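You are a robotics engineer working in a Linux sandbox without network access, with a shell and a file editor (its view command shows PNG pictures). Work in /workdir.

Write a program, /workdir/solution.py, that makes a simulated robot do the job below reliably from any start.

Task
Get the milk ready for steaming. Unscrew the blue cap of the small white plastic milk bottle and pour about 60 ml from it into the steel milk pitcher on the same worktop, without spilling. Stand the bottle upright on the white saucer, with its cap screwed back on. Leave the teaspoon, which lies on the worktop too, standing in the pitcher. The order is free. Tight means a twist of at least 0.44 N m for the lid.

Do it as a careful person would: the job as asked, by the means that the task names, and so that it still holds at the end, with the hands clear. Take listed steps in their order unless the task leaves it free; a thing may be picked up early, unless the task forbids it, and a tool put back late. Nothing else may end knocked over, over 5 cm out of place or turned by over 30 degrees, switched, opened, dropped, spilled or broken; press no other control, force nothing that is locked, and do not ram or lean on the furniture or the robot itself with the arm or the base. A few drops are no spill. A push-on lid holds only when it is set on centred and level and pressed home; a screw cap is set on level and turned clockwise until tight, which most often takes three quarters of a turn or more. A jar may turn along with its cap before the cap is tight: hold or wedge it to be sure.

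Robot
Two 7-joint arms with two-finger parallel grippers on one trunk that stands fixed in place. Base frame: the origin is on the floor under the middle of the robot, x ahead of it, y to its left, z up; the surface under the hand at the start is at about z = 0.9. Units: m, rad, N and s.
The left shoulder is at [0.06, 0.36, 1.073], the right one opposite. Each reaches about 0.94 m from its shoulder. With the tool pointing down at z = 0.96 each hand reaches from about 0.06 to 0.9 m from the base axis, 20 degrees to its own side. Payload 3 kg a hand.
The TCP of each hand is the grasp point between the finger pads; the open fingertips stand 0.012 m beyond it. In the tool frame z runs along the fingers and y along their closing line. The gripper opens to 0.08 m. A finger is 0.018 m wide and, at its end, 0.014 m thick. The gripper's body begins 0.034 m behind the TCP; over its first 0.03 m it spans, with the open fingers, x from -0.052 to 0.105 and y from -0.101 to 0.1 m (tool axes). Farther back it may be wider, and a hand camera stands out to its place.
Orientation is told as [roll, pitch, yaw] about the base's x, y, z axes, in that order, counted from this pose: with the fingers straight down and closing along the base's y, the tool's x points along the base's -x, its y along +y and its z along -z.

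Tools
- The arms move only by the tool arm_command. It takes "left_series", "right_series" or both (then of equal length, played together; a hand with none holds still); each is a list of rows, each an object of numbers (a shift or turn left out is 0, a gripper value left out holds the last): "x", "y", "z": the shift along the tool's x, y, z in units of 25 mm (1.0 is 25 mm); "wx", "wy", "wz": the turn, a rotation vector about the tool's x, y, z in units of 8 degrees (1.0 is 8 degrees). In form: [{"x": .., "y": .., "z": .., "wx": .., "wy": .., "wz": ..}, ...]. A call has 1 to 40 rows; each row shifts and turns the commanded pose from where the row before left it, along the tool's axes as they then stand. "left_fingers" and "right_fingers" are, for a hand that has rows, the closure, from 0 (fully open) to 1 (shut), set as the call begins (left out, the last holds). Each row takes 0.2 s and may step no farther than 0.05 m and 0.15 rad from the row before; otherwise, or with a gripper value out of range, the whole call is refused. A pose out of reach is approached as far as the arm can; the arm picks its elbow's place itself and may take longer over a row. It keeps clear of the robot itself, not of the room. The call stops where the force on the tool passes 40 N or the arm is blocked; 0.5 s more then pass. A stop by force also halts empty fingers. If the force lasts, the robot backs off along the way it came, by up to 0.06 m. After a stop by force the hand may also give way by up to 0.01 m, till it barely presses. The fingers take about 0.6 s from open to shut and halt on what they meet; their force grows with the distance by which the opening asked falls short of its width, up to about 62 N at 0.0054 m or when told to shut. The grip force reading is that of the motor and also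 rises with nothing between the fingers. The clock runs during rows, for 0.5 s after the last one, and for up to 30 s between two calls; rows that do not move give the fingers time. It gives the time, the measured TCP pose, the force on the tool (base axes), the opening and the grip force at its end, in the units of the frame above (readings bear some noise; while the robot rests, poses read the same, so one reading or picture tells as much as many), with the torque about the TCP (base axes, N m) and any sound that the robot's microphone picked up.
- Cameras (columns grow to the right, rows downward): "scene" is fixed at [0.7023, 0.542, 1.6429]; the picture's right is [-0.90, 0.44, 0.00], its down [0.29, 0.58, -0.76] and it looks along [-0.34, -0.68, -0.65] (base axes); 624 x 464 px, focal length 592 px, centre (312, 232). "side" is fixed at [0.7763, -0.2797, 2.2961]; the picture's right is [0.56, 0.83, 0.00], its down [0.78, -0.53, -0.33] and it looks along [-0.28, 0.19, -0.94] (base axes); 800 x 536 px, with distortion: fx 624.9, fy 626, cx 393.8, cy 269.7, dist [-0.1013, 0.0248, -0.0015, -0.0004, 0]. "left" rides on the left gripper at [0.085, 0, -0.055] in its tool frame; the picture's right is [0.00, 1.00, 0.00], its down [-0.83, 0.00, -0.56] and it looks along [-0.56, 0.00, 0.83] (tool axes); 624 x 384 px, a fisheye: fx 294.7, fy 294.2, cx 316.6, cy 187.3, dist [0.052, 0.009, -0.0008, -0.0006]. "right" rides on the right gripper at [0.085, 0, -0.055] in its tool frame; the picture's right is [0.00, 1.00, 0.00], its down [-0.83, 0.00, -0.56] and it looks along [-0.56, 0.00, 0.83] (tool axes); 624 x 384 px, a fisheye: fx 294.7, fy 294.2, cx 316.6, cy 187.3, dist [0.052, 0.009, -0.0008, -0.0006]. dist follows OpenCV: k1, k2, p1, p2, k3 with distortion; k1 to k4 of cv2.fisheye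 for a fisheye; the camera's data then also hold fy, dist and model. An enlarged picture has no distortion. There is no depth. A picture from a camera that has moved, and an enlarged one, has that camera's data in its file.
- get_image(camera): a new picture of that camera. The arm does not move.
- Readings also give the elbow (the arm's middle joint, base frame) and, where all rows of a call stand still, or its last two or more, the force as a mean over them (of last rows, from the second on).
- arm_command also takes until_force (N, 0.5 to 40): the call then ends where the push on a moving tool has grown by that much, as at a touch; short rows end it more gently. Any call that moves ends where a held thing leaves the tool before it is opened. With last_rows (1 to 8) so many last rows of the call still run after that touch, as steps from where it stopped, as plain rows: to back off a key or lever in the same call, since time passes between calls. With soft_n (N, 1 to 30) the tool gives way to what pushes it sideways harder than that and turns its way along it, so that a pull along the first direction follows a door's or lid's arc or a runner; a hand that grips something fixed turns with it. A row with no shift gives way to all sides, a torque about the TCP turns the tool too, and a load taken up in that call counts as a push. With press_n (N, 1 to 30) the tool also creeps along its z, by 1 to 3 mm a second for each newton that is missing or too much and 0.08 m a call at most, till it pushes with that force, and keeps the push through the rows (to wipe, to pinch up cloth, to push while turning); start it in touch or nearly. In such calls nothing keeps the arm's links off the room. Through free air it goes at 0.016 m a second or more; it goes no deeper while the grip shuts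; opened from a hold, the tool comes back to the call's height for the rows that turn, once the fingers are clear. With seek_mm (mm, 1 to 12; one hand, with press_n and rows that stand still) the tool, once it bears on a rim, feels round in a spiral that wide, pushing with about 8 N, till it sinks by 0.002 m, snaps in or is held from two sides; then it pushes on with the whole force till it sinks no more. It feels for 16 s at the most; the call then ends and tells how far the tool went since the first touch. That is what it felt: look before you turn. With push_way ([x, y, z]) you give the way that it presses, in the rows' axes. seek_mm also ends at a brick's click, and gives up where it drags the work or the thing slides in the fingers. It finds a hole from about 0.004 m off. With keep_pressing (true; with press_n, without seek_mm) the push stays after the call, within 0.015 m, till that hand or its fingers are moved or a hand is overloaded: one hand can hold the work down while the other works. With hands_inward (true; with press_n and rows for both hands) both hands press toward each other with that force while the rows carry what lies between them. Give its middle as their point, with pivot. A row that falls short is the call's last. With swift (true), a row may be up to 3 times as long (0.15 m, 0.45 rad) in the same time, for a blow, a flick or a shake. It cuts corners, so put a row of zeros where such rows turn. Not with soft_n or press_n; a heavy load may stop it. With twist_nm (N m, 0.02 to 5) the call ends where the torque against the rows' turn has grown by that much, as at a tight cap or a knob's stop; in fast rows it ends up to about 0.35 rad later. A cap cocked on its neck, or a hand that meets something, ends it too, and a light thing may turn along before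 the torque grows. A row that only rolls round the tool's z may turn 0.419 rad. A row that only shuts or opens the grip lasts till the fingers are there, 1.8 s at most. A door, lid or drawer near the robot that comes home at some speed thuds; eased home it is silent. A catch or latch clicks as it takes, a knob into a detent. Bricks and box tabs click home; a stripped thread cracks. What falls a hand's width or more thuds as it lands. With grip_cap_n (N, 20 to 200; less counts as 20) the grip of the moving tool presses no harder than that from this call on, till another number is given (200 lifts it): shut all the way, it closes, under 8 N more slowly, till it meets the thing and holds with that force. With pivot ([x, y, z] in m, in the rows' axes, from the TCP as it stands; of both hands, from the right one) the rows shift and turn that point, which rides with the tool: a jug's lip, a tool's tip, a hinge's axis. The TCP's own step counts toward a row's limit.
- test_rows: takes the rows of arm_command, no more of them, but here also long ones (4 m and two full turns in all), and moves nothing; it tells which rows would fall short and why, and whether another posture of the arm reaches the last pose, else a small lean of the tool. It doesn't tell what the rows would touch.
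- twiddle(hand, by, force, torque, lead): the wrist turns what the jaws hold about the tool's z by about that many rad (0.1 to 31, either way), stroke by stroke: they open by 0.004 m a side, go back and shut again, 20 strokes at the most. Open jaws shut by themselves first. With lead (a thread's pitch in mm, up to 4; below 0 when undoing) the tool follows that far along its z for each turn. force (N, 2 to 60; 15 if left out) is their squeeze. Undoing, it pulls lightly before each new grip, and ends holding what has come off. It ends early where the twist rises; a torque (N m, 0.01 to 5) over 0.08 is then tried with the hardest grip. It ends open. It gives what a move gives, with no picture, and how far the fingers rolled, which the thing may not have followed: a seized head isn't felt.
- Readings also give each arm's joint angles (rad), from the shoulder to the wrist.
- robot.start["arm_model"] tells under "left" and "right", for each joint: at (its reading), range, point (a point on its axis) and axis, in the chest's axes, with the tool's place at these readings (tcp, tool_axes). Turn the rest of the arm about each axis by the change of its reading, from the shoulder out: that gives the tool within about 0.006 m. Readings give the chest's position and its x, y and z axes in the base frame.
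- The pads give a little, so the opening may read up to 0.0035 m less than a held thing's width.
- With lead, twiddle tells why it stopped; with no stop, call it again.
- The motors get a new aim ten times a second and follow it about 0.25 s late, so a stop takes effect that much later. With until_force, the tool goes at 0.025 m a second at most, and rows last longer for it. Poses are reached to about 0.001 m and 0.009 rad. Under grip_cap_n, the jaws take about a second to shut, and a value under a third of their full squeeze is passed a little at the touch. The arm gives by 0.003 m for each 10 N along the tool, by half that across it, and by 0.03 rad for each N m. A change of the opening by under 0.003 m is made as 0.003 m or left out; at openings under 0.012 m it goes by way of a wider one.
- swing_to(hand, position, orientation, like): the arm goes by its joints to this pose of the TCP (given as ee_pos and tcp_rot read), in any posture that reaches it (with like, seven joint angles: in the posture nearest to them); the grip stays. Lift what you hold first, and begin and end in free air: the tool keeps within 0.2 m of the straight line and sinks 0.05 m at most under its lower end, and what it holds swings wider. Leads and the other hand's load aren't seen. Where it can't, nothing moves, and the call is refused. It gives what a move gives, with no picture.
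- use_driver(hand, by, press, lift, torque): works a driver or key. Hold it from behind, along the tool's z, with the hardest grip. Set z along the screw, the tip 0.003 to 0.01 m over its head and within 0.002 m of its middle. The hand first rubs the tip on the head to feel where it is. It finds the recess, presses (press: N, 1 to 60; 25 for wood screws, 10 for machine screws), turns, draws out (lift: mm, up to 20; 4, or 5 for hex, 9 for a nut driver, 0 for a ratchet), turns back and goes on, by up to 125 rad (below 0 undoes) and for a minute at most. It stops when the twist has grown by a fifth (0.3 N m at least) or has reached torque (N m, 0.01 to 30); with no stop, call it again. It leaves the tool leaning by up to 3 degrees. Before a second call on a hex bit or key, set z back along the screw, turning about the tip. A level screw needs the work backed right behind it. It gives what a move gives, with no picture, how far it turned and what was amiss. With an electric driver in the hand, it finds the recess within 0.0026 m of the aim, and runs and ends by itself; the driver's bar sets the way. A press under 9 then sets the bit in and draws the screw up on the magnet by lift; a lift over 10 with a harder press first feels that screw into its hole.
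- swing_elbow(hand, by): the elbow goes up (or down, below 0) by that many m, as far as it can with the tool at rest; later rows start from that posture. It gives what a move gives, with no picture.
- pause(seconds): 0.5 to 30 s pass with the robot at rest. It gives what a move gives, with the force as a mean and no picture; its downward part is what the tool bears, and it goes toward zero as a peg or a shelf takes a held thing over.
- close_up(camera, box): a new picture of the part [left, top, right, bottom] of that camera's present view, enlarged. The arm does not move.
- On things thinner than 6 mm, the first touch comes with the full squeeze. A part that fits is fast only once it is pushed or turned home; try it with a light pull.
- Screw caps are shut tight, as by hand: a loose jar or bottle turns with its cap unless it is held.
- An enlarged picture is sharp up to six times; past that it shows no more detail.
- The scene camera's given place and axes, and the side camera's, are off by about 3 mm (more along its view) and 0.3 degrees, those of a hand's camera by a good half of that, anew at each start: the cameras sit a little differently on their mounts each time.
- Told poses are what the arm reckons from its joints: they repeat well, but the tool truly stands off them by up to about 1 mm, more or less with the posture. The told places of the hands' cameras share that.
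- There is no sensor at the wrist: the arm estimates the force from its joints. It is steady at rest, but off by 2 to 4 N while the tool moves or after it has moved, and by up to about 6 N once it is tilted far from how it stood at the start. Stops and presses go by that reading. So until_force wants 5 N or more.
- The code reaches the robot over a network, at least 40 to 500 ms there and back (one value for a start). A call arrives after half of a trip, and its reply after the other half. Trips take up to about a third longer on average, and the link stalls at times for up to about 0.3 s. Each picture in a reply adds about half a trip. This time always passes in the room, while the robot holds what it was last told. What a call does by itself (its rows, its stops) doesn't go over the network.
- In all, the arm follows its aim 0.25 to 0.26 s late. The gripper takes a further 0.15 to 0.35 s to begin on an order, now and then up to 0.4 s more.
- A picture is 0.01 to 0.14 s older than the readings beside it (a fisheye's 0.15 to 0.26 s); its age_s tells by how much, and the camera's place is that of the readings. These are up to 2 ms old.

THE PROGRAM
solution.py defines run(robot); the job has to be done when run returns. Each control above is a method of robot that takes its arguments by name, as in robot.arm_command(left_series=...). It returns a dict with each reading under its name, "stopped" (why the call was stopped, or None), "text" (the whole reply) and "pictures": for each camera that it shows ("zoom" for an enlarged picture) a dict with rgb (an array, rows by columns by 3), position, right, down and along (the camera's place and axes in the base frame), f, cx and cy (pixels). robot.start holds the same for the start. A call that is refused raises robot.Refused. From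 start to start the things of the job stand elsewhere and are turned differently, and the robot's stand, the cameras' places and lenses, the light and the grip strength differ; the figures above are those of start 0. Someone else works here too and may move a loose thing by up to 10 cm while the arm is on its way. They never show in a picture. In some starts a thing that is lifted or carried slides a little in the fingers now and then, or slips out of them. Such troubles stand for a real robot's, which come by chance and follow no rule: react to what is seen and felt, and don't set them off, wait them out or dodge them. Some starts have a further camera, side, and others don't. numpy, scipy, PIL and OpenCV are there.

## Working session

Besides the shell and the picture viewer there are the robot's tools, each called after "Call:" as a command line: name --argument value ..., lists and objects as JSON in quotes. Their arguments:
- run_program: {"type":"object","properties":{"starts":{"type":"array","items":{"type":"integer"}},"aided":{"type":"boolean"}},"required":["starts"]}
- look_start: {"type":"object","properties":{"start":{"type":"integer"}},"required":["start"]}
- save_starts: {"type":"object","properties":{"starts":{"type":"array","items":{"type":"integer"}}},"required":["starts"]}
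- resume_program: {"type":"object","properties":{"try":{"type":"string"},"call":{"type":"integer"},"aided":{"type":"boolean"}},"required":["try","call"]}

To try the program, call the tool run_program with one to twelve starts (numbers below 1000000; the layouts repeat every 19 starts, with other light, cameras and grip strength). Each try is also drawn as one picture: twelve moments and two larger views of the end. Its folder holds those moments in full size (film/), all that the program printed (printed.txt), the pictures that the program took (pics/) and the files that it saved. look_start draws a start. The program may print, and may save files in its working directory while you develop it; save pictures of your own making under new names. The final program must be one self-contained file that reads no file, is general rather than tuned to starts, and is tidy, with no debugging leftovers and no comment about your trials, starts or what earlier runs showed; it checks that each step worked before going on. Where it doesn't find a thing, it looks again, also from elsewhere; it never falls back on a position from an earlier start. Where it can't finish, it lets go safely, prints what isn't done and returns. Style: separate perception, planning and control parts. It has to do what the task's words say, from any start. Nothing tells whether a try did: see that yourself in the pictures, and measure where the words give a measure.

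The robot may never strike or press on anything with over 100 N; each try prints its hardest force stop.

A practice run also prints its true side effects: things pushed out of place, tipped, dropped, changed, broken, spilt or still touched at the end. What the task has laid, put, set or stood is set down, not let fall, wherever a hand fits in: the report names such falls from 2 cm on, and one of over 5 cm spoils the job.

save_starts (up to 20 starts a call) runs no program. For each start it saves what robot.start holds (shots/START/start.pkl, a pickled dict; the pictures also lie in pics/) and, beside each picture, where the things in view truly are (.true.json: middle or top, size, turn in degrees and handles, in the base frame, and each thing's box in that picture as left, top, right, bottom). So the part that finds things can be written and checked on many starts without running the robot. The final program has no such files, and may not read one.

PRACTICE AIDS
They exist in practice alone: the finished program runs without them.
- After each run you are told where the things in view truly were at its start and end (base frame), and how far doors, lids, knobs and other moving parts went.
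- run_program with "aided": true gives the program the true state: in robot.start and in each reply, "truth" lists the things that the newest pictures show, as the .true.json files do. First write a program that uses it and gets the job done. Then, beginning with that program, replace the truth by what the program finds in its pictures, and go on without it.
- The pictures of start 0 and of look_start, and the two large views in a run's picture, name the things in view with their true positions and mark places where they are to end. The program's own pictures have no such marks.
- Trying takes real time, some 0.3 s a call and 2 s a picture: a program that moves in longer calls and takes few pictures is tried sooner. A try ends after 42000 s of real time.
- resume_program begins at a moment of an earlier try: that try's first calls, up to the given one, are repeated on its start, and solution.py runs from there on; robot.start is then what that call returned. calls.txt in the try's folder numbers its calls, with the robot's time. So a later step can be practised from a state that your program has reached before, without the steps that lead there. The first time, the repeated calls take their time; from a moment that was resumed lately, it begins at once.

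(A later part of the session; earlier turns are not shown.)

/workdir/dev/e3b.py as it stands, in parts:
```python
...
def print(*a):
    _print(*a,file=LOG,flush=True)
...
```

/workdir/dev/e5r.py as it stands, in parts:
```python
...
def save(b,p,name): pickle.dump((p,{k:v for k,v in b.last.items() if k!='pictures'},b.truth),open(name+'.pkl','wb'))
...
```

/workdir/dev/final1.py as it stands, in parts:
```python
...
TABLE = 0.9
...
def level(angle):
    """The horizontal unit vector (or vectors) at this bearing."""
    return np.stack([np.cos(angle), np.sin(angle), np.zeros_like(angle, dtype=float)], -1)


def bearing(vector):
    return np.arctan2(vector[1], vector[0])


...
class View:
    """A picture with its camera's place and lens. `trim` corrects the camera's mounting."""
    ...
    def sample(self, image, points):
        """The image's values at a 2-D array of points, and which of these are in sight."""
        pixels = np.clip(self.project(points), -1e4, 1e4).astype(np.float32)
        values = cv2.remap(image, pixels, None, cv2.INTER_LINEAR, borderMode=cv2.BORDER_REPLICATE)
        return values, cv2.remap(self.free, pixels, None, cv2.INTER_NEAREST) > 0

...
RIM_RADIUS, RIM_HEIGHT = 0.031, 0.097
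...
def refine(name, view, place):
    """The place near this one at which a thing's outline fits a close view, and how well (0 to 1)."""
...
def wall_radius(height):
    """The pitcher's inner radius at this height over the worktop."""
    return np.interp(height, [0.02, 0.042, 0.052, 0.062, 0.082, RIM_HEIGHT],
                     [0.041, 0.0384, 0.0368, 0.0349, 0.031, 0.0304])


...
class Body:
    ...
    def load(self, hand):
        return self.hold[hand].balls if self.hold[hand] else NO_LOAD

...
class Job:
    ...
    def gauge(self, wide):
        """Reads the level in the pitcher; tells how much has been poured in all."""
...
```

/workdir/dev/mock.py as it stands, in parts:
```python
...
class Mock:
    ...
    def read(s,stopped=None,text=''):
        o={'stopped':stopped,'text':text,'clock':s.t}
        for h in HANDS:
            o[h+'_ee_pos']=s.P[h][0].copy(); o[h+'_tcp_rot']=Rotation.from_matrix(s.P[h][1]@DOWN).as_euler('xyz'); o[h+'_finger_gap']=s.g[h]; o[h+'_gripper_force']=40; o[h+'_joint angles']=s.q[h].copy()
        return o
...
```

```bash
cd /workdir && ls runs | sed 's/_start.*//' | sort | uniq -c | tail -15; ls runs/026_start40003 | head -20; ls runs/026_start40003/pics | head -100 | tr '\n' ' '; cat dev/wrap.py; sed -n 1,122p dev/s_a.py
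```

```text
      1 013
      6 014
      1 015
     12 016
     12 017
      1 018
      1 019
     12 020
     12 021
      1 022
     12 023
      1 024
      1 025
     12 026
     12 027
calls.txt
film
film.png
log.txt
pics
printed.txt
room.pkl
solution.py
v003.pkl
v004.pkl
v005.pkl
v006.pkl
v008.pkl
v009.pkl
v011.pkl
v012.pkl
v013.pkl
v014.pkl
v016.pkl
v017.pkl
000_left.json 000_left.png 000_right.json 000_right.png 000_scene.json 000_scene.png 000_side.json 000_side.png 003_left.json 003_left.png 004_zoom.json 004_zoom.png 005_right.json 005_right.png 006_zoom.json 006_zoom.png 009_left.json 009_left.png 010_right.json 010_right.png 012_left.json 012_left.png 013_zoom.json 013_zoom.png 014_right.json 014_right.png 015_zoom.json 015_zoom.png 018_left.json 018_left.png 019_right.json 019_right.png 022_left.json 022_left.png 023_zoom.json 023_zoom.png 024_right.json 024_right.png 025_zoom.json 025_zoom.png 030_left.json 030_left.png 031_zoom.json 031_zoom.png 035_left.json 035_left.png 036_zoom.json 036_zoom.png 042_left.json 042_left.png 043_zoom.json 043_zoom.png 048_left.json 048_left.png 049_zoom.json 049_zoom.png 062_left.json 062_left.png 063_zoom.json 063_zoom.png 064_left.json 064_left.png 066_zoom.json 066_zoom.png 073_left.json 073_left.png 074_zoom.json 074_zoom.png 077_left.json 077_left.png 078_zoom.json 078_zoom.png 079_left.json 079_left.png 080_zoom.json 080_zoom.png 082_zoom.json 082_zoom.png 084_zoom.json 084_zoom.png 086_zoom.json 086_zoom.png 088_zoom.json 088_zoom.png 091_zoom.json 091_zoom.png 093_zoom.json 093_zoom.png 095_zoom.json 095_zoom.png 097_zoom.json 097_zoom.png 099_zoom.json 099_zoom.png 101_zoom.json 101_zoom.png 103_zoom.json 103_zoom.png 106_zoom.json 106_zoom.png 

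# ---------------------------------------------------------------- dev only
import pickle, traceback, time, sys
np.set_printoptions(precision=4, suppress=True, linewidth=220)
LOG = open('log.txt', 'w')
def log(*a): print(*a, file=LOG, flush=True)
TRUTH = {}
class Proxy:
    def __init__(s, r): s.r = r; s.start = r.start; s.Refused = r.Refused; s.n = 0; s.last = r.start; s.shown = {}; s.note(r.start)
    def note(s, o):
        for t in o.get('truth') or []:
            TRUTH[t['name']] = t
            if t['name'] in ('milk bottle', 'lid', 'teaspoon', 'milk pitcher', 'saucer'):
                k = (t['centre'], t['yaw'], t['tilt'])
                if s.shown.get(t['name']) != k: s.shown[t['name']] = k; log('      T', t['name'], *k)
    def __getattr__(s, name):
        def f(**kw):
            s.n += 1
            fr = [x.name for x in traceback.extract_stack() if x.name in vars(Job)]
            short = {k: (len(v) if k.endswith('series') else np.round(v, 3).tolist() if isinstance(v, float) else v) for k, v in kw.items()}
            try: o = getattr(s.r, name)(**kw)
            except Exception as e: log(s.n, name, short, 'REFUSED', e); raise
            if name == 'test_rows':
                if 'short' in o['text']: log(s.n, 'test', o['text'][:200])
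                return o
            if 'left_ee_pos' in o: s.last = o
            l = s.last
            hs = [h for h in HANDS if h + '_series' in kw or kw.get('hand') == h]
            log(s.n, f"t={l['clock']:.1f}", '/'.join(fr[-2:]), name, str(short).replace("'", '').replace('_series', ''), *[f"| {h[0]} {l[h+'_ee_pos']} {l[h+'_tcp_rot']} F{l[h+'_contact_force']} g{l[h+'_finger_gap']} {l[h+'_gripper_force']} el{np.round(l[h+'_elbow'],2).tolist()}" for h in hs], '| STOP ' + str(o['stopped']) if o.get('stopped') else '')
            if name == 'twiddle' or o.get('stopped') or 'sound' in o['text']: log('   ', {k: v for k, v in o.items() if k not in ('text', 'pictures', 'truth', 'clock', 'stopped') and not any(w in k for w in ('chest', 'joint', 'elbow', 'left_', 'right_'))}, [l[h + '_ft_torque'] for h in hs])
            s.note(o)
            return o
        return f
_seen = Body.seen
def seen(self, picture, hand):
    v = _seen(self, picture, hand); v.n = self.robot.n
    pickle.dump(dict(pic=picture, hand=hand, trim=self.trim[hand], free=np.packbits(v.free), pose={h: self.pose(h) for h in HANDS}, gap={h: self.gap(h) for h in HANDS}, truth={k: t for k, t in TRUTH.items() if k in ('milk bottle', 'lid', 'teaspoon', 'milk pitcher', 'saucer')}, clock=self.readings['clock'], state=self.state(), where=[x.name for x in traceback.extract_stack() if x.name in vars(Job)], places=dict(JOB[0].places), job={k: (set(v) if isinstance(v, set) else list(v) if isinstance(v, list) else v) for k, v in vars(JOB[0]).items() if k in ('in_doubt', 'levels', 'cap_is_tight', 'spoon_grip')}, hold={h: k and (k.name, k.axes, k.origin) for h, k in self.hold.items()}), open(f'v{v.n:03d}.pkl', 'wb'))
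    return v
Body.seen = seen
JOB = []
_init = Job.__init__
def init(self, robot): _init(self, robot); JOB.append(self)
Job.__init__ = init
_refine = refine
def refine(name, view, place):
    p, f = _refine(name, view, place)
    if JOB[0].planner.room: log('   refine', name, p, round(f, 2))
    return p, f
_held = locate_held
def locate_held(name, view, axes, origin, hinge):
    a, o, f = _held(name, view, axes, origin, hinge)
    log('   held', name, 'shift', ((o - origin) * 1e3).round(1), 'swing', round(np.degrees(Rotation.from_matrix(a @ axes.T).as_rotvec() @ hinge), 1), 'at', o, 'fit', round(f, 2)); return a, o, f
_ml = milk_level
def milk_level(*a):
    h, sc = _ml(*a); b = JOB[0].body; log('   level', round(h * 1e3, 1), 'ml', round(milk_below(h), 1), 'score', round(sc, 2), 'tilt', round(np.degrees(np.arccos(b.hold['right'].place(b.pose('right'))[0][2, 2])), 1), 't', b.readings['clock']); return h, sc
_hc = handle_contrast
def handle_contrast(*a):
    c = _hc(*a); log('   contrast', c); return c
_trouble = Trouble.__init__
def trouble(self, *a): _trouble(self, *a); log('   TROUBLE', *a)
Trouble.__init__ = trouble
_choose = Job.choose
def choose(self, *a, **k):
    t = time.time(); o = _choose(self, *a, **k)
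    log('   choose', o and (o.hand, o.poses[-1], float(round(o.cost, 2)), len(o.poses)), round(time.time() - t, 1), 's'); return o
Job.choose = choose
_survey = Job.survey
def survey(self, *a):
    _survey(self, *a); log('   survey', self.span, self.places, {h: t * 1e3 for h, t in self.body.trim.items()})
    r = self.planner.room; pickle.dump(dict(span=self.span, places=dict(r.places), bare=r.bare, open=r.open_space, trim=self.body.trim, start={k: v for k, v in self.body.robot.start.items() if k != 'pictures'}), open('room.pkl', 'wb'))
Job.survey = survey
def resumed(robot, name, call):
    import glob
    P = Proxy(robot); P.n = call; R = pickle.load(open(f'/workdir/runs/{name}/room.pkl', 'rb'))
    st = P.start; P.start = R['start']; job = Job(P); P.start = st; b = job.body; b.readings = st; b.trim = R['trim']
    f = [f for f in sorted(glob.glob(f'/workdir/runs/{name}/v*.pkl')) if int(f[-7:-4]) <= call][-1]; d = pickle.load(open(f, 'rb'))
    job.span = R.get('span', (0.33, 1.05)); vars(job).update(d.get('job', {})); job.places.update(d['places']); job.planner.room = Room(job.places, R['bare'], R['open'])
    for h in HANDS:
        b.heading[h] = d['pose'][h][3]
        if d['hold'][h] and b.gap(h) < 0.075:
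            p = d['pose'][h]; n, a, o = d['hold'][h]; b.hold[h] = Hold(n, p, axes_of(p) @ a, to_base(p, o))
    pickle.dump(R, open('room.pkl', 'wb'))
    return job
_run = run
def run(robot):
    try: _run(Proxy(robot))
    except Exception: log(traceback.format_exc()); print(traceback.format_exc()[-300:])
"""Get the milk ready for steaming.

The left hand lifts the bottle by its cap and the right hand takes its body. The left hand unscrews
the cap and watches the level in the pitcher while the right hand pours. The cap is screwed on again,
the bottle is stood on the saucer and the teaspoon is stood in the pitcher.

Parts: geometry, perception (pictures to places), planning (places to poses), control (poses to
motion) and the job, which strings them together. Units are m, rad, N and ml, in the base frame.
"""
import itertools

import cv2
import numpy as np
from scipy.optimize import least_squares
from scipy.spatial.distance import cdist
from scipy.spatial.transform import Rotation

# ======================================================================================= geometry

Y, Z = np.eye(3)[1:]
DOWN = np.diag([-1.0, 1.0, -1.0])
HANDS = ('left', 'right')
TABLE = 0.9
CAMERA = np.array([0.085, 0, -0.055])


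def unit(vector):
    return vector / np.linalg.norm(vector)


def level(angle):
    """The horizontal unit vector (or vectors) at this bearing."""
    return np.stack([np.cos(angle), np.sin(angle), np.zeros_like(angle, dtype=float)], -1)


def bearing(vector):
    return np.arctan2(vector[1], vector[0])


def wrap(angle):
    return (angle + np.pi) % (2 * np.pi) - np.pi


def turn(axis, angle):
    return Rotation.from_rotvec(np.asarray(axis, float) * angle).as_matrix()


def at_height(point, z):
    return np.array([point[0], point[1], z])


def apart(first, second):
    """The distance between two points as seen from above."""
    return np.hypot(first[0] - second[0], first[1] - second[1])


def pose_at(position, heading=0.0, pitch=0.0, roll=0.0):
    """A tool pose as six numbers that can be blended: position, heading and tilt.

    With no tilt the fingers point down and the camera looks along the heading; pitch swings the
    fingers that way too."""
    return np.r_[position, heading, roll, -pitch]


def axes_of(pose):
    return turn(Z, pose[3]) @ turn([pose[4], pose[5], 0], 1.0) @ DOWN


def pose_of(position, axes, heading_near):
    _, _, z, w = Rotation.from_matrix(axes @ DOWN).as_quat()
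    heading = heading_near + wrap(2 * np.arctan2(z, w) - heading_near)
    return np.r_[position, heading, Rotation.from_matrix(turn(Z, -heading) @ axes @ DOWN).as_rotvec()[:2]]


def shifted(pose, shift):
    return pose + np.r_[shift, 0, 0, 0]


def to_base(pose, local):
    return pose[:3] + local @ axes_of(pose).T


def to_tool(pose, point):
    return (point - pose[:3]) @ axes_of(pose)


def steps_between(first, second, stride, swing):
    change = second - first
    angle = abs(change[3]) + np.linalg.norm(change[4:])
    return max(1, int(np.ceil(max(np.linalg.norm(change[:3]) / stride, angle / swing))))


def balls_at(pose, balls):
    """Balls (x, y, z, radius) that ride with the tool, in the base frame."""
    return np.c_[to_base(pose, balls[:, :3]), balls[:, 3]]


def headroom(balls):
    """How far the lowest of the balls is over the worktop."""
    return (balls[:, 2] - balls[:, 3]).min() - TABLE


def other(hand):
    return HANDS[hand == 'left']


def finger_balls(gap):
    return np.array([(0, side * (gap / 2 + out), z, radius) for side in (1, -1)
                     for out, z, radius in ((0.007, 0.004, 0.011), (0.009, -0.008, 0.012),
                                            (0.016, -0.02, 0.012), (0.02, -0.031, 0.012))])


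HAND_BALLS = np.array(
    [(0, y, -0.056, 0.025) for y in np.linspace(-0.08, 0.08, 7)]
    + [(0, y, -0.088, 0.033) for y in np.linspace(-0.072, 0.072, 5)]
    + [(-0.035, 0, -0.07, 0.026), (0.055, 0, -0.09, 0.015), (0.092, 0, -0.066, 0.026),
       (0, 0.06, -0.125, 0.04), (0, -0.06, -0.125, 0.04), (0, 0, -0.14, 0.05), (0, 0, -0.2, 0.055)])
# Balls that cover a forearm: how far back from the wrist, how far out along the wrist's hinge, and radius.
FOREARM_BALLS = np.array([(0.38, 0, 0.065), (0.3, 0, 0.065), (0.23, 0, 0.065), (0.17, 0.05, 0.055), (0.09, 0.08, 0.04),
                          (0, 0.075, 0.06), (0, 0, 0.06)])
```

```bash
cd /workdir/dev && sed -n 1,177p s_b.py
```

```text
# ===================================================================================== perception

def blur(image, sigma):
    return cv2.GaussianBlur(image, (0, 0), sigma)


class View:
    """A picture with its camera's place and lens. `trim` corrects the camera's mounting."""

    def __init__(self, picture, camera, trim):
        self.picture, self.camera = picture, camera
        self.mount(trim)
        rgb = picture['rgb'].astype(np.float32)
        self.grey = np.log(rgb.mean(2) + 10)
        self.blue = (rgb[..., 2] - rgb[..., 0]) / (rgb[..., 2] + rgb[..., 0] + 20)
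        self.free = np.zeros(self.grey.shape, np.uint8)
        self.free[2:-2, 2:-2] = 1

    def mount(self, trim):
        axes = np.array([self.picture[key] for key in ('right', 'down', 'along')], float).T
        self.position = np.asarray(self.picture['position'], float) + axes @ trim[:3]
        self.axes = axes @ turn(trim[3:], 1.0)

    def hide(self, balls):
        """Leaves out the parts of the picture that these balls (x, y, z, radius) cover."""
        for ball in balls:
            way = ball[:3] - self.position
            reach = np.linalg.norm(way)
            if reach > 1.1 * ball[3] and way @ self.axes[:, 2] > ball[3] * (self.picture.get('model') != 'fisheye'):
                across = unit(np.cross(way, self.axes[:, 2] + 0.01 * self.axes[:, 0]))
                circle = level(np.arange(0, 2 * np.pi, 0.3))[:, :2] @ [across, np.cross(way / reach, across)]
                edge = self.project(ball[:3] + circle * ball[3] / np.sqrt(1 - (ball[3] / reach) ** 2))
                cv2.fillPoly(self.free, [np.clip(edge, -1e4, 1e4).astype(np.int32)], 0)
        return self

    def project(self, points):
        lens = self.picture
        x, y, z = np.moveaxis((points - self.position) @ self.axes, -1, 0)
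        if lens.get('model') == 'fisheye':
            radius = np.hypot(x, y)
            angle = np.arctan2(radius, z)
            scale = angle * np.polyval([*lens['dist'][::-1], 1.0], angle ** 2) / np.maximum(radius, 1e-9)
        else:
            scale = 1 / np.maximum(z, 1e-6)
        return np.stack([lens['cx'] + lens['f'] * x * scale,
                         lens['cy'] + lens.get('fy', lens['f']) * y * scale], -1)

    def sample(self, image, points):
        """The image's values at a 2-D array of points, and which of these are in sight."""
        pixels = np.clip(self.project(points), -1e4, 1e4).astype(np.float32)
        values = cv2.remap(image, pixels, None, cv2.INTER_LINEAR, borderMode=cv2.BORDER_REPLICATE)
        return values, cv2.remap(self.free, pixels, None, cv2.INTER_NEAREST) > 0

    def pixel_size(self, point):
        return np.linalg.norm(point - self.position) / self.picture['f']


class Grid:
    """A horizontal raster with rows along x and columns along y."""

    def __init__(self, low, high, step):
        self.low, self.step = np.array(low[:2], float), step
        self.xy = np.stack(np.meshgrid(*[np.arange(a, b, step) for a, b in zip(low[:2], high)],
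                                       indexing='ij'), -1)
        self.shape = self.xy.shape[:2]

    def points(self, z):
        return np.dstack([self.xy, np.full(self.shape, z)])

    def cells(self, points):
        index = np.rint((points[..., :2] - self.low) / self.step).astype(int)
        return tuple(np.moveaxis(np.clip(index, 0, np.array(self.shape) - 1), -1, 0))


WORKTOP = Grid((0.2, -0.7), (1.1, 0.6), 0.0015)


def grain(view):
    """The worktop's speckle as this view would show it from straight above, at unit contrast."""
    flat, inside = view.sample(view.grey, WORKTOP.points(TABLE))
    band = blur(flat, 1.2) - blur(flat, 4)
    return band / np.sqrt(blur(band * band, 4) + 1e-4) * cv2.erode(inside.astype(np.uint8), np.ones((7, 7)))


def match_grain(first, second, half=14, reach=7):
    """Pairs of raster cells at which two grain images show the same patch."""
    pairs = []
    edge = half + reach
    for row, col in itertools.product(*[range(edge, size - edge, 3 * half) for size in first.shape]):
        patch = first[row - half:row + half + 1, col - half:col + half + 1]
        window = second[row - edge:row + edge + 1, col - edge:col + edge + 1]
        if not (patch.all() and window.all()):
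            continue
        score = cv2.matchTemplate(window, patch, cv2.TM_CCOEFF_NORMED)
        i, j = np.unravel_index(score.argmax(), score.shape)
        if score[i, j] > 0.6 and 0 < i < 2 * reach and 0 < j < 2 * reach:
            shift = [i + vertex(*score[i - 1:i + 2, j]), j + vertex(*score[i, j - 1:j + 2])]
            pairs.append([(row, col), np.add((row, col), shift) - reach])
    return np.reshape(pairs, (-1, 2, 2))


def vertex(before, peak, after):
    """Where, from -0.5 to 0.5, the parabola through three samples peaks."""
    return np.clip(0.5 * (after - before) / np.maximum(2 * peak - before - after, 1e-9), -0.5, 0.5)


def calibrate(views):
    """The mounting error of each hand camera, from patches of the worktop seen in several views."""
    grains = [grain(view) for view in views]
    owners, spots = [], []
    for i, j in itertools.combinations(range(len(views)), 2):
        pairs = match_grain(grains[i], grains[j])
        owners += [(i, j)] * len(pairs)
        spots += list(WORKTOP.low + pairs * WORKTOP.step)
    if len(spots) < 50:
        return {hand: np.zeros(6) for hand in HANDS}
    owners = np.array(owners)
    spots = np.dstack([spots, np.full(owners.shape, TABLE)])
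    spread = np.r_[np.tile([0.002] * 3 + [0.003] * 3, 2), np.tile([0.0003] * 3 + [0.0005] * 3, len(views))]
    rays = spots - np.array([view.position for view in views])[owners]

    def misfit(scaled):
        errors = (scaled * spread).reshape(-1, 6)
        origins, turns = [], []
        for view, own in zip(views, errors[2:]):
            trim = errors[HANDS.index(view.camera)] + own
            origins.append(view.position + view.axes @ trim[:3])
            turns.append(view.axes @ trim[3:])
        origin, ray = np.array(origins)[owners], rays + np.cross(np.array(turns)[owners], rays)
        hit = origin[..., :2] + ray[..., :2] * (TABLE - origin[..., 2:]) / ray[..., 2:]
        gap = (hit[:, 0] - hit[:, 1]).ravel() / 0.0005
        return np.r_[gap / (1 + gap ** 2) ** 0.25, scaled]

    errors = least_squares(misfit, np.zeros(len(spread))).x * spread
    return dict(zip(HANDS, errors[:12].reshape(2, 6)))


def disc(radius):
    size = 2 * int(radius / WORKTOP.step) + 1
    return cv2.getStructuringElement(cv2.MORPH_ELLIPSE, (size, size))


def bare_worktop(views):
    """The cells of the worktop at which two views from well apart show the same speckle."""
    grains = [grain(view) for view in views]
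    power = [blur(image * image, 6) + 0.1 for image in grains]
    agreement = np.zeros(WORKTOP.shape, np.float32)
    for i, j in itertools.combinations(range(len(views)), 2):
        if np.linalg.norm(views[i].position - views[j].position) > 0.1:
            agreement = np.maximum(agreement, blur(grains[i] * grains[j], 6) / np.sqrt(power[i] * power[j]))
    return agreement > 0.55


def worktop_span(bare):
    """The x of the worktop's front and back edge."""
    central = np.abs(WORKTOP.xy[0, :, 1]) < 0.25
    breaks = np.flatnonzero(np.r_[True, bare[1:-1, central].mean(1) < 0.4, True])
    longest = np.diff(breaks).argmax()
    return WORKTOP.xy[breaks[longest:longest + 2], 0, 0]


def map_worktop(bare, places):
    """Two maps of distances, the given places left aside: to anything that isn't bare worktop, and
    to the clutter at its sides."""
    taken = cv2.morphologyEx(1 - bare.astype(np.uint8), cv2.MORPH_CLOSE, disc(0.018))
    taken = cv2.morphologyEx(taken, cv2.MORPH_OPEN, disc(0.013))
    for place in places:
        taken[np.linalg.norm(WORKTOP.xy - place[:2], axis=-1) < 0.07] = 0
    front, back = worktop_span(bare)
    x = WORKTOP.xy[..., 0]
    taken[x < front] = 1
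    _, labels = cv2.connectedComponents(taken * ((x > front + 0.025) & (x < back - 0.025)))
    clutter = np.isin(labels, labels[:, [0, -1]]) & (labels > 0)
    return [cv2.distanceTransform(1 - mask.astype(np.uint8), cv2.DIST_L2, 5) * WORKTOP.step
            for mask in (taken, clutter)]
```

```bash
cd /workdir/dev && sed -n 1,273p s_c.py
```

```text
CAP_RADIUS, CAP_HEIGHT, CAP_TOP = 0.021, 0.016, 0.156
BOTTLE_RADIUS, BOTTLE_HEIGHT, LIP_RADIUS = 0.036, 0.153, 0.018
BOTTLE_PROFILE = ([0, 0.1, 0.112, 0.123, 0.133, 0.139, 0.14, BOTTLE_HEIGHT],
                  [BOTTLE_RADIUS, BOTTLE_RADIUS, 0.033, 0.027, CAP_RADIUS, CAP_RADIUS, LIP_RADIUS, LIP_RADIUS])
SPOON_TIP = np.array([0.07, 0, 0.0105])
RIM_RADIUS, RIM_HEIGHT = 0.031, 0.097
SAUCER_RADIUS, SAUCER_HEIGHT = 0.06, 0.017
ROUND_TOPS = {'bottle': (CAP_RADIUS, CAP_TOP), 'pitcher': (RIM_RADIUS, RIM_HEIGHT),
              'saucer': (SAUCER_RADIUS, SAUCER_HEIGHT), 'cap': (CAP_RADIUS, CAP_HEIGHT)}


def ring(radius, z, angles=np.linspace(-np.pi, np.pi, 90, endpoint=False)):
    return level(angles) * np.reshape(radius, (-1, 1)) + z * Z


def rim(start, end, count):
    """A stretch of the pitcher's rim; the spout is at angle 0."""
    angles = np.linspace(start, end, count)
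    return ring(np.interp(np.degrees(np.abs(wrap(angles))), [0, 5, 10, 15, 20, 25, 32],
                          [0.0388, 0.0382, 0.0366, 0.0346, 0.033, 0.032, 0.0309]), RIM_HEIGHT, angles)


def spoon_height(along):
    """How high a lying spoon is, so far from its middle toward the bowl."""
    return np.interp(along, [-0.07, -0.055, -0.04, 0.018, 0.07], [0.002, 0.002, 0.0035, 0.013, 0.0105])


def spoon_half_width(along):
    return np.maximum(np.interp(along, [-0.06, -0.03, 0.018], [0.0042, 0.0037, 0.0018]),
                      0.0141 * np.sqrt(np.clip(1 - ((along - 0.0487) / 0.0217) ** 2, 0, 1)))


def bottle_half_width(along):
    """The radius of the closed bottle, so far from its middle toward the cap."""
    return np.maximum(np.interp(along + CAP_TOP / 2, *BOTTLE_PROFILE), CAP_RADIUS)


def flanks(half_width, height, *stretches):
    """Both sides of each stretch of a long thing that lies along x."""
    return [[np.stack([along, side * half_width(along), height(along)], -1) for side in (1, -1)]
            for along in (np.linspace(*stretch, 22) for stretch in stretches)]


# The edges that each thing shows, in its own frame, grouped in parts that must all be seen.
OUTLINES = {
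    'bottle': [[ring(CAP_RADIUS - 0.0003, CAP_TOP - 0.0003)]],
    'saucer': [[ring(SAUCER_RADIUS, SAUCER_HEIGHT)]],
    'pitcher': [[rim(start, start + 2 * np.pi / 3, 40)] for start in (np.pi / 3, np.pi, -np.pi / 3)],
    'spoon': flanks(spoon_half_width, spoon_height, (-0.066, -0.026), (-0.024, 0.018), (0.029, 0.069)),
    'lying bottle': flanks(bottle_half_width, lambda along: np.full_like(along, BOTTLE_RADIUS),
                           (-0.07, 0.02), (0.026, 0.052), (0.058, 0.076)),
    'cap': [[ring(CAP_RADIUS - 0.0003, CAP_HEIGHT - 0.0003)]],
}


def edge_field(image, sigma):
    """Edge directions as doubled angles, of length near 1 where an edge outdoes the usual texture."""
    down, across = np.gradient(blur(image, sigma))
    power = down ** 2 + across ** 2
    usual = np.median(np.r_[power[power > 1e-9], 1e-9])
    field = np.dstack([across ** 2 - down ** 2, 2 * across * down]) / (power + 4 * usual)[..., None]
    return field.astype(np.float32)


def fine_detail(view):
    """Contrast finer than the worktop's speckle, as polished steel shows it."""
    power = blur((blur(view.grey, 0.7) - blur(view.grey, 1.6)) ** 2, 1.5)
    return np.log1p(power / (np.median(power) + 1e-9))


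def colour_fit(name, view):
    """From 0 to 1 for each pixel: how well its colour suits the thing's top."""
    if name in ('bottle', 'cap'):
        return np.clip(view.blue / 0.2, 0, 1)
    if name == 'saucer':
        return np.clip((view.grey - np.float32(np.percentile(view.grey, 20))) / 0.6, 0, 1)
    return np.ones_like(view.grey)


def mosaic(views, plane, feature, sharpness):
    """The mean of a feature over the views that see each point, the closest views counting most."""
    total, weights = 0, 1e-3
    for view in views:
        reach = np.linalg.norm(plane - view.position, axis=-1)
        seen = view.sample(view.grey, plane)[1]
        weight = (seen * (0.001 * view.picture['f'] / reach) ** sharpness)[..., None]
        total, weights = total + np.atleast_3d(feature(view)) * weight, weights + weight
    return (total / weights).astype(np.float32)


def round_top_score(name, views, grid):
    radius, height = ROUND_TOPS[name]
    plane = grid.points(TABLE + height)
    field = mosaic(views, plane, lambda view: edge_field(view.sample(view.grey, plane)[0], 0.7), 2)
    colour = mosaic(views, plane, lambda view: view.sample(colour_fit(name, view), plane)[0], 2)
    cells = np.arange(-int(radius / grid.step) - 4, int(radius / grid.step) + 5)
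    offset = cells[None] + 1j * cells[:, None]
    band = np.exp(-0.5 * (np.abs(offset) - radius / grid.step) ** 2)
    kernel = band / band.sum() * np.exp(2j * np.angle(offset))
    edges = cv2.filter2D(field[..., 0], -1, kernel.real) + cv2.filter2D(field[..., 1], -1, kernel.imag)
    return edges * blur(colour, 0.4 * radius / grid.step) ** 2, np.zeros(grid.shape)


def mean_over(mask, image):
    return cv2.filter2D(image, -1, mask / mask.sum())


def spoon_fit(detail, along, across):
    """A spoon is a shiny bowl and a shiny handle with plain worktop around them."""
    outside = np.maximum(np.abs(across) - spoon_half_width(along), np.abs(along) - 0.07)
    bowl, handle, around = [mean_over(mask, detail[..., 0]) for mask in (
        (outside < 0) & (along > 0.028), (outside < 0.001) & (along < 0.028), (outside > 0.008) & (outside < 0.018))]
    return np.minimum(bowl - around, 2 * (handle - around))


def lying_bottle_fit(colours, along, across):
    """A lying bottle is a blue cap on a white body with darker worktop around them."""
    outside = np.maximum(np.abs(across) - bottle_half_width(along), np.abs(along) - CAP_TOP / 2)
    cap, around = (outside < 0) & (along > 0.056), (outside > 0.002) & (outside < 0.01) & (along > 0)
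    blue, white = colours[..., 0], colours[..., 1]
    return (mean_over(cap, blue) * (1 - mean_over((outside > 0.002) & (outside < 0.008) & (along > 0.056), blue))
            * (mean_over((outside < 0) & (along < 0.055), white) - 0.5 * mean_over(around, white)))


def long_thing_score(name, views, grid):
    """For each cell, how well a long thing fits there when turned best, and that turn."""
    height, feature, fit = {
        'spoon': (0.008, fine_detail, spoon_fit),
        'lying bottle': (BOTTLE_RADIUS, lambda view: np.dstack([colour_fit('cap', view), colour_fit('saucer', view)]),
                         lying_bottle_fit)}[name]
    plane = grid.points(TABLE + height)
    image = mosaic(views, plane, lambda view: view.sample(feature(view), plane)[0], 4)
    y, x = np.meshgrid(*[np.arange(-0.09, 0.0901, grid.step)] * 2)
    yaws = np.arange(-np.pi, np.pi, np.pi / 36)
    scores = [fit(image, x * np.cos(yaw) + y * np.sin(yaw), y * np.cos(yaw) - x * np.sin(yaw)) for yaw in yaws]
    return np.max(scores, 0), yaws[np.argmax(scores, 0)]


def search(name, views, low, high, count=4):
    """The likeliest places (x, y, z, yaw) of a thing on the worktop between two corners."""
    grid = Grid(np.subtract(low[:2], 0.09), np.add(high[:2], 0.09), 0.00125 if name in ROUND_TOPS else 0.002)
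    score, yaws = (round_top_score if name in ROUND_TOPS else long_thing_score)(name, views, grid)
    score[((grid.xy < low[:2]) | (grid.xy > high[:2])).any(-1)] = -1
    places = []
    for _ in range(count):
        cell = np.unravel_index(score.argmax(), score.shape)
        places.append(np.r_[grid.xy[cell], TABLE, yaws[cell]])
        score[np.linalg.norm(grid.xy - grid.xy[cell], axis=-1) < 0.04] = -1
    return places


def outline_score(view, parts):
    """A function that tells, for many poses of an outline, how well the picture's edges run along it."""
    field = edge_field(view.grey, 0.8)

    def score(turns, origins, tolerance):
        soft = blur(field, max(tolerance / view.pixel_size(origins[0] + turns[0] @ parts[0][0][0]), 0.8))
        scores = []
        for lines in parts:
            points = np.concatenate(lines) @ turns.transpose(0, 2, 1) + origins[:, None]
            tangents = np.concatenate([np.gradient(line, axis=0) for line in lines]) @ turns.transpose(0, 2, 1)
            way = view.project(points + 0.1 * tangents) - view.project(points)
            doubled = 2 * np.arctan2(way[..., 1], way[..., 0])
            edges, inside = view.sample(soft, points)
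            along = -(edges[..., 0] * np.cos(doubled) + edges[..., 1] * np.sin(doubled))
            scores.append((along * inside).sum(1) / np.maximum(inside.sum(1), 0.5 * inside.shape[1]))
        return 0.5 * (np.mean(scores, 0) + np.min(scores, 0))

    return score


def border_score(view, borders, facing):
    """A function that tells, for many poses of a round thing, how well its borders show in a picture."""

    def score(turns, origins, tolerance):
        pixel = view.pixel_size(origins[0])
        width, total = max(tolerance, 1.2 * pixel), 0
        for image, radius, z, middle, half, (out, up) in borders:
            angles = facing + np.radians(np.linspace(middle - half, middle + half, 40))
            soft = blur(view.blue / 0.15 if image == 'blue' else view.grey / 0.3, 0.7 * width / pixel)
            sides = [ring(radius + step * out, z + step * up, angles) @ turns.transpose(0, 2, 1) + origins[:, None]
                     for step in (-width, width)]
            total += np.tanh(view.sample(soft, sides[0])[0] - view.sample(soft, sides[1])[0]).mean(1)
        return total / len(borders)

    return score


def best_pose(score, axes, origin, moves, reaches, steps=(0.001, 0.0004, 0.00016)):
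    """The best pose, and its score, within so many steps along each of the moves (shift and turn)."""
    for step in steps:
        twists = step * np.array(list(itertools.product(*[range(-n, n + 1) for n in reaches]))) @ moves
        turns = Rotation.from_rotvec(twists[:, 3:]).as_matrix() @ axes
        best = score(turns, origin + twists[:, :3], 0.6 * step).argmax()
        axes, origin, reaches = turns[best], origin + twists[best, :3], np.minimum(reaches, 3)
    return axes, origin, score(axes[None], origin[None], 0)[0]


def refine(name, view, place):
    """The place near this one at which a thing's outline fits a close view, and how well (0 to 1)."""
    parts, long, moves = OUTLINES[name], name not in ROUND_TOPS, np.diag([1, 1, 0, 0, 0, 20])[[0, 1, 5]]
    score = outline_score(view, parts)
    axes, origin, fit = max((best_pose(score, turn(Z, place[3] + flip), place[:3], moves, [7, 7, 5 * long])
                             for flip in (0, np.pi)[:1 + long]), key=lambda found: found[2])
    if name == 'pitcher':
        turned = best_pose(outline_score(view, [sum(parts, [])]), axes, origin, moves[2:], [157], [0.001])[0]
        rival = best_pose(score, turned, origin, moves, [1, 1, 0])
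        axes, origin, fit = rival if rival[2] > fit + 0.06 else (axes, origin, fit)
    colour, seen = view.sample(colour_fit(name, view), origin + parts[0][0][None] * [0.8, 0.8, 1])
    return np.r_[origin, bearing(axes[:, 0])], fit * (colour * seen).sum() / max(seen.sum(), 1)


# Arcs at which a round thing's picture changes: the picture (blue or grey), radius, height over the
# thing's top, middle and half-width in degrees from the camera's side, and the way (out, up) it fades.
CAP_TOP_BORDERS = [('blue', 0.0205, 0, 180, 70, (1, 0)), ('grey', 0.0205, 0, 0, 60, (1, 0))]
BORDERS = {
    'cap': CAP_TOP_BORDERS + [('blue', CAP_RADIUS, -CAP_HEIGHT, 0, 60, (0, -1))],
    'bottle': CAP_TOP_BORDERS + [('blue', CAP_RADIUS, -0.0203, 0, 60, (0, -1))],
    'body': [('grey', 0.0164, 0, 0, 90, (-1, 0)), ('grey', 0.0164, 0, 180, 90, (-1, 0)),
             ('blue', 0.018, -0.014, 0, 65, (-1, 0)), ('blue', 0.0205, -0.0185, 0, 80, (1, 0))],
}


def cap_shows(view, lip):
    """Whether the bottle's mouth is covered by the blue cap."""
    return np.median(view.sample(view.blue, lip + ring(0.008, 0)[None])[0]) > 0.12


def locate_held(name, view, axes, origin, hinge):
    """The pose near this one of a round thing that may have slid and swung about the fingers' closing line."""
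    if name == 'body' and cap_shows(view, origin):
        axes, top, fit = locate_held('bottle', view, axes, origin, hinge)
        return axes, top - (CAP_TOP - BOTTLE_HEIGHT) * axes[:, 2], fit
    sight = unit(origin - view.position)
    across = unit(np.cross(sight, hinge))
    depth = 25 * np.linalg.norm(origin - view.position)
    moves = np.vstack([np.c_[[across, np.cross(sight, across), depth * sight], np.zeros((3, 3))],
                       np.r_[0, 0, 0, 40 * hinge]])
    score = border_score(view, BORDERS[name], bearing(-sight @ axes))
    origin = best_pose(score, axes, origin, moves, [12, 12, 4, 0], [0.001])[1]
    swung, origin, fit = best_pose(score, axes, origin, moves, [3, 3, 2, 4], [0.001, 0.0004, 0.00016, 0.00006])
    too_slight_to_tell = name == 'bottle' and swung[:, 2] @ axes[:, 2] > np.cos(0.05)
    return axes if too_slight_to_tell else swung, origin, fit


def handle_contrast(view, pitcher):
    """How clearly a spoon's handle crosses the plain milk, in a view from over the pitcher."""
    grid = Grid(pitcher[:2] - 0.04, pitcher[:2] + 0.04, 0.0005)
    grey = view.sample(view.grey, grid.points(TABLE + RIM_HEIGHT))[0]
    inner = np.linalg.norm(grid.xy - pitcher[:2], axis=-1) < 0.017
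    across, along = np.meshgrid(*[np.arange(-0.012, 0.0121, grid.step)] * 2)
    best = 0
    for yaw in np.arange(0, np.pi, np.pi / 24):
        u, v = along * np.cos(yaw) + across * np.sin(yaw), across * np.cos(yaw) - along * np.sin(yaw)
        bands = [(np.abs(u) < 0.008) & (np.abs(v - offset) < 0.001) for offset in (-0.005, 0, 0.005)]
        left, middle, right = [cv2.filter2D(grey, -1, band / band.sum()) for band in bands]
        ridge = np.maximum(np.minimum(left, right) - middle, middle - np.maximum(left, right))
        best = max(best, ridge[inner].max())
    return best


def wall_radius(height):
    """The pitcher's inner radius at this height over the worktop."""
    return np.interp(height, [0.02, 0.042, 0.052, 0.062, 0.082, RIM_HEIGHT],
                     [0.041, 0.0384, 0.0368, 0.0349, 0.031, 0.0304])


def milk_below(height):
    """The ml that the pitcher holds up to this height, give or take a constant."""
    heights = np.linspace(0, height, 200)
    return np.mean(np.pi * wall_radius(heights) ** 2) * height * 1e6
```

```bash
cd /workdir/dev && cat > g0.py <<'EOF'
# collect gauge sequences into one pickle
import glob,json,os,sys,pickle
for f in 'abc': exec(open(f'/workdir/dev/s_{f}.py').read())
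from PIL import Image
out={}
for d in sorted(glob.glob('/workdir/runs/02[0136]_start*')):
    seq=[]
    for f in sorted(glob.glob(d+'/v*.pkl')):
        v=pickle.load(open(f,'rb'))
        if 'gauge' in v['where'] and v['pic'].get('model')!='fisheye':
            seq.append(dict(pic=v['pic'],trim=v['trim'],free=v['free'],place=v['places']['pitcher'],clock=v['clock'],pose=v['pose'],hold=v['hold']))
    if seq: out[os.path.basename(d)]=seq
P={57001:(.376,.01,15),57003:(.437,.116,-119),57004:(.488,.059,8),57005:(.418,.194,-159),57006:(.634,.166,93),57007:(.581,.135,29),57008:(.543,-.085,113),57009:(.532,.04,150),57011:(.386,.019,-177),57014:(.387,.159,111),57016:(.438,.192,124),57017:(.65,.201,-103)}
for s,(x,y,a) in P.items():
    fs=sorted(glob.glob(f'/workdir/runs/027_start{s}/pics/*.png')); runs=[[]]
    for f in fs:
        if f.endswith('zoom.png'): runs[-1].append(f)
        else: runs.append([])
    fs=max(runs,key=len); yaw=np.radians(a); guess=np.r_[np.array([x,y,TABLE])+0.018*level(yaw),yaw]
    pics=[]
    for f in fs:
        p=json.load(open(f[:-3]+'json')); p['rgb']=np.array(Image.open(f).convert('RGB')); pics.append(p)
    place,fit=refine('pitcher',View(pics[0],'left',np.zeros(6)),guess)
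    out[f'027_start{s}']=[dict(pic=p,trim=np.zeros(6),free=None,place=place,clock=None) for p in pics]
pickle.dump(out,open('out/gauge.pkl','wb'))
print(len(out),sum(map(len,out.values())), next(iter(out.values()))[0]['pic']['rgb'].shape)
EOF
python3 g0.py; ls -la out/gauge.pkl; free -g
```

```text
60 860 (624, 624, 3)
-rw-r--r-- 1 agent agent 1039308916 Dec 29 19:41 out/gauge.pkl
               total        used        free      shared  buff/cache   available
Mem:               3           0           2           0           1           3
Swap:              0           0           0
```

```bash
cd /workdir/dev && cat > g1.py <<'EOF'
import pickle
for f in 'abc': exec(open(f'/workdir/dev/s_{f}.py').read())
G=pickle.load(open('out/gauge.pkl','rb')); S={}
H=np.arange(0.02,0.078,0.0001)
for k,seq in G.items():
    S[k]=[]
    for d in seq:
        view=View(d['pic'],'left',d['trim'])
        if d['free'] is not None: view.free=np.unpackbits(d['free']).reshape(view.grey.shape)
        pitcher=d['place']
        angles = bearing(pitcher[:3] - view.position) + np.radians(np.linspace(-60, 60, 120))
        wall = pitcher[:3] + level(angles) * wall_radius(H)[:, None, None] + H[:, None, None] * Z
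        rgb,seen=view.sample(d['pic']['rgb'].astype(np.float32),wall)
        sight = view.position - wall
        crossing = wall + sight * (pitcher[2] + RIM_HEIGHT - wall[..., 2:]) / sight[..., 2:]
        seen &= np.linalg.norm((crossing - pitcher[:3])[..., :2], axis=-1) < RIM_RADIUS - 0.003
        S[k].append(dict(rgb=rgb.astype(np.float16),seen=seen,clock=d['clock'],rel=view.position-pitcher[:3]))
pickle.dump(S,open('out/strips.pkl','wb'))
from PIL import Image, ImageDraw
keys=list(S)
for p in range(2):
    sheet=Image.new('RGB',(10*150,3*330))
    for n,k in enumerate(keys[30*p:30*p+30]):
        s=S[k][0]; a=(s['rgb'].astype(np.float32)*(0.35+0.65*s['seen'][...,None])).clip(0,255).astype(np.uint8)[::-1][140:460]
        im=Image.fromarray(a).resize((146,320)); dr=ImageDraw.Draw(im); dr.text((2,2),k.replace('start',''),fill='yellow')
        for h in (40,45,50,55): y=(77.9-h)*10-140; dr.line([(0,y),(8,y)],fill='red'); dr.text((9,y-5),str(h),fill='red')
        sheet.paste(im,(n%10*150,n//10*330))
    sheet.save(f'out/g{p}.png')
EOF
python3 g1.py; ls -la out/strips.pkl
```

```text
-rw-r--r-- 1 agent agent 419135728 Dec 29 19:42 out/strips.pkl
```

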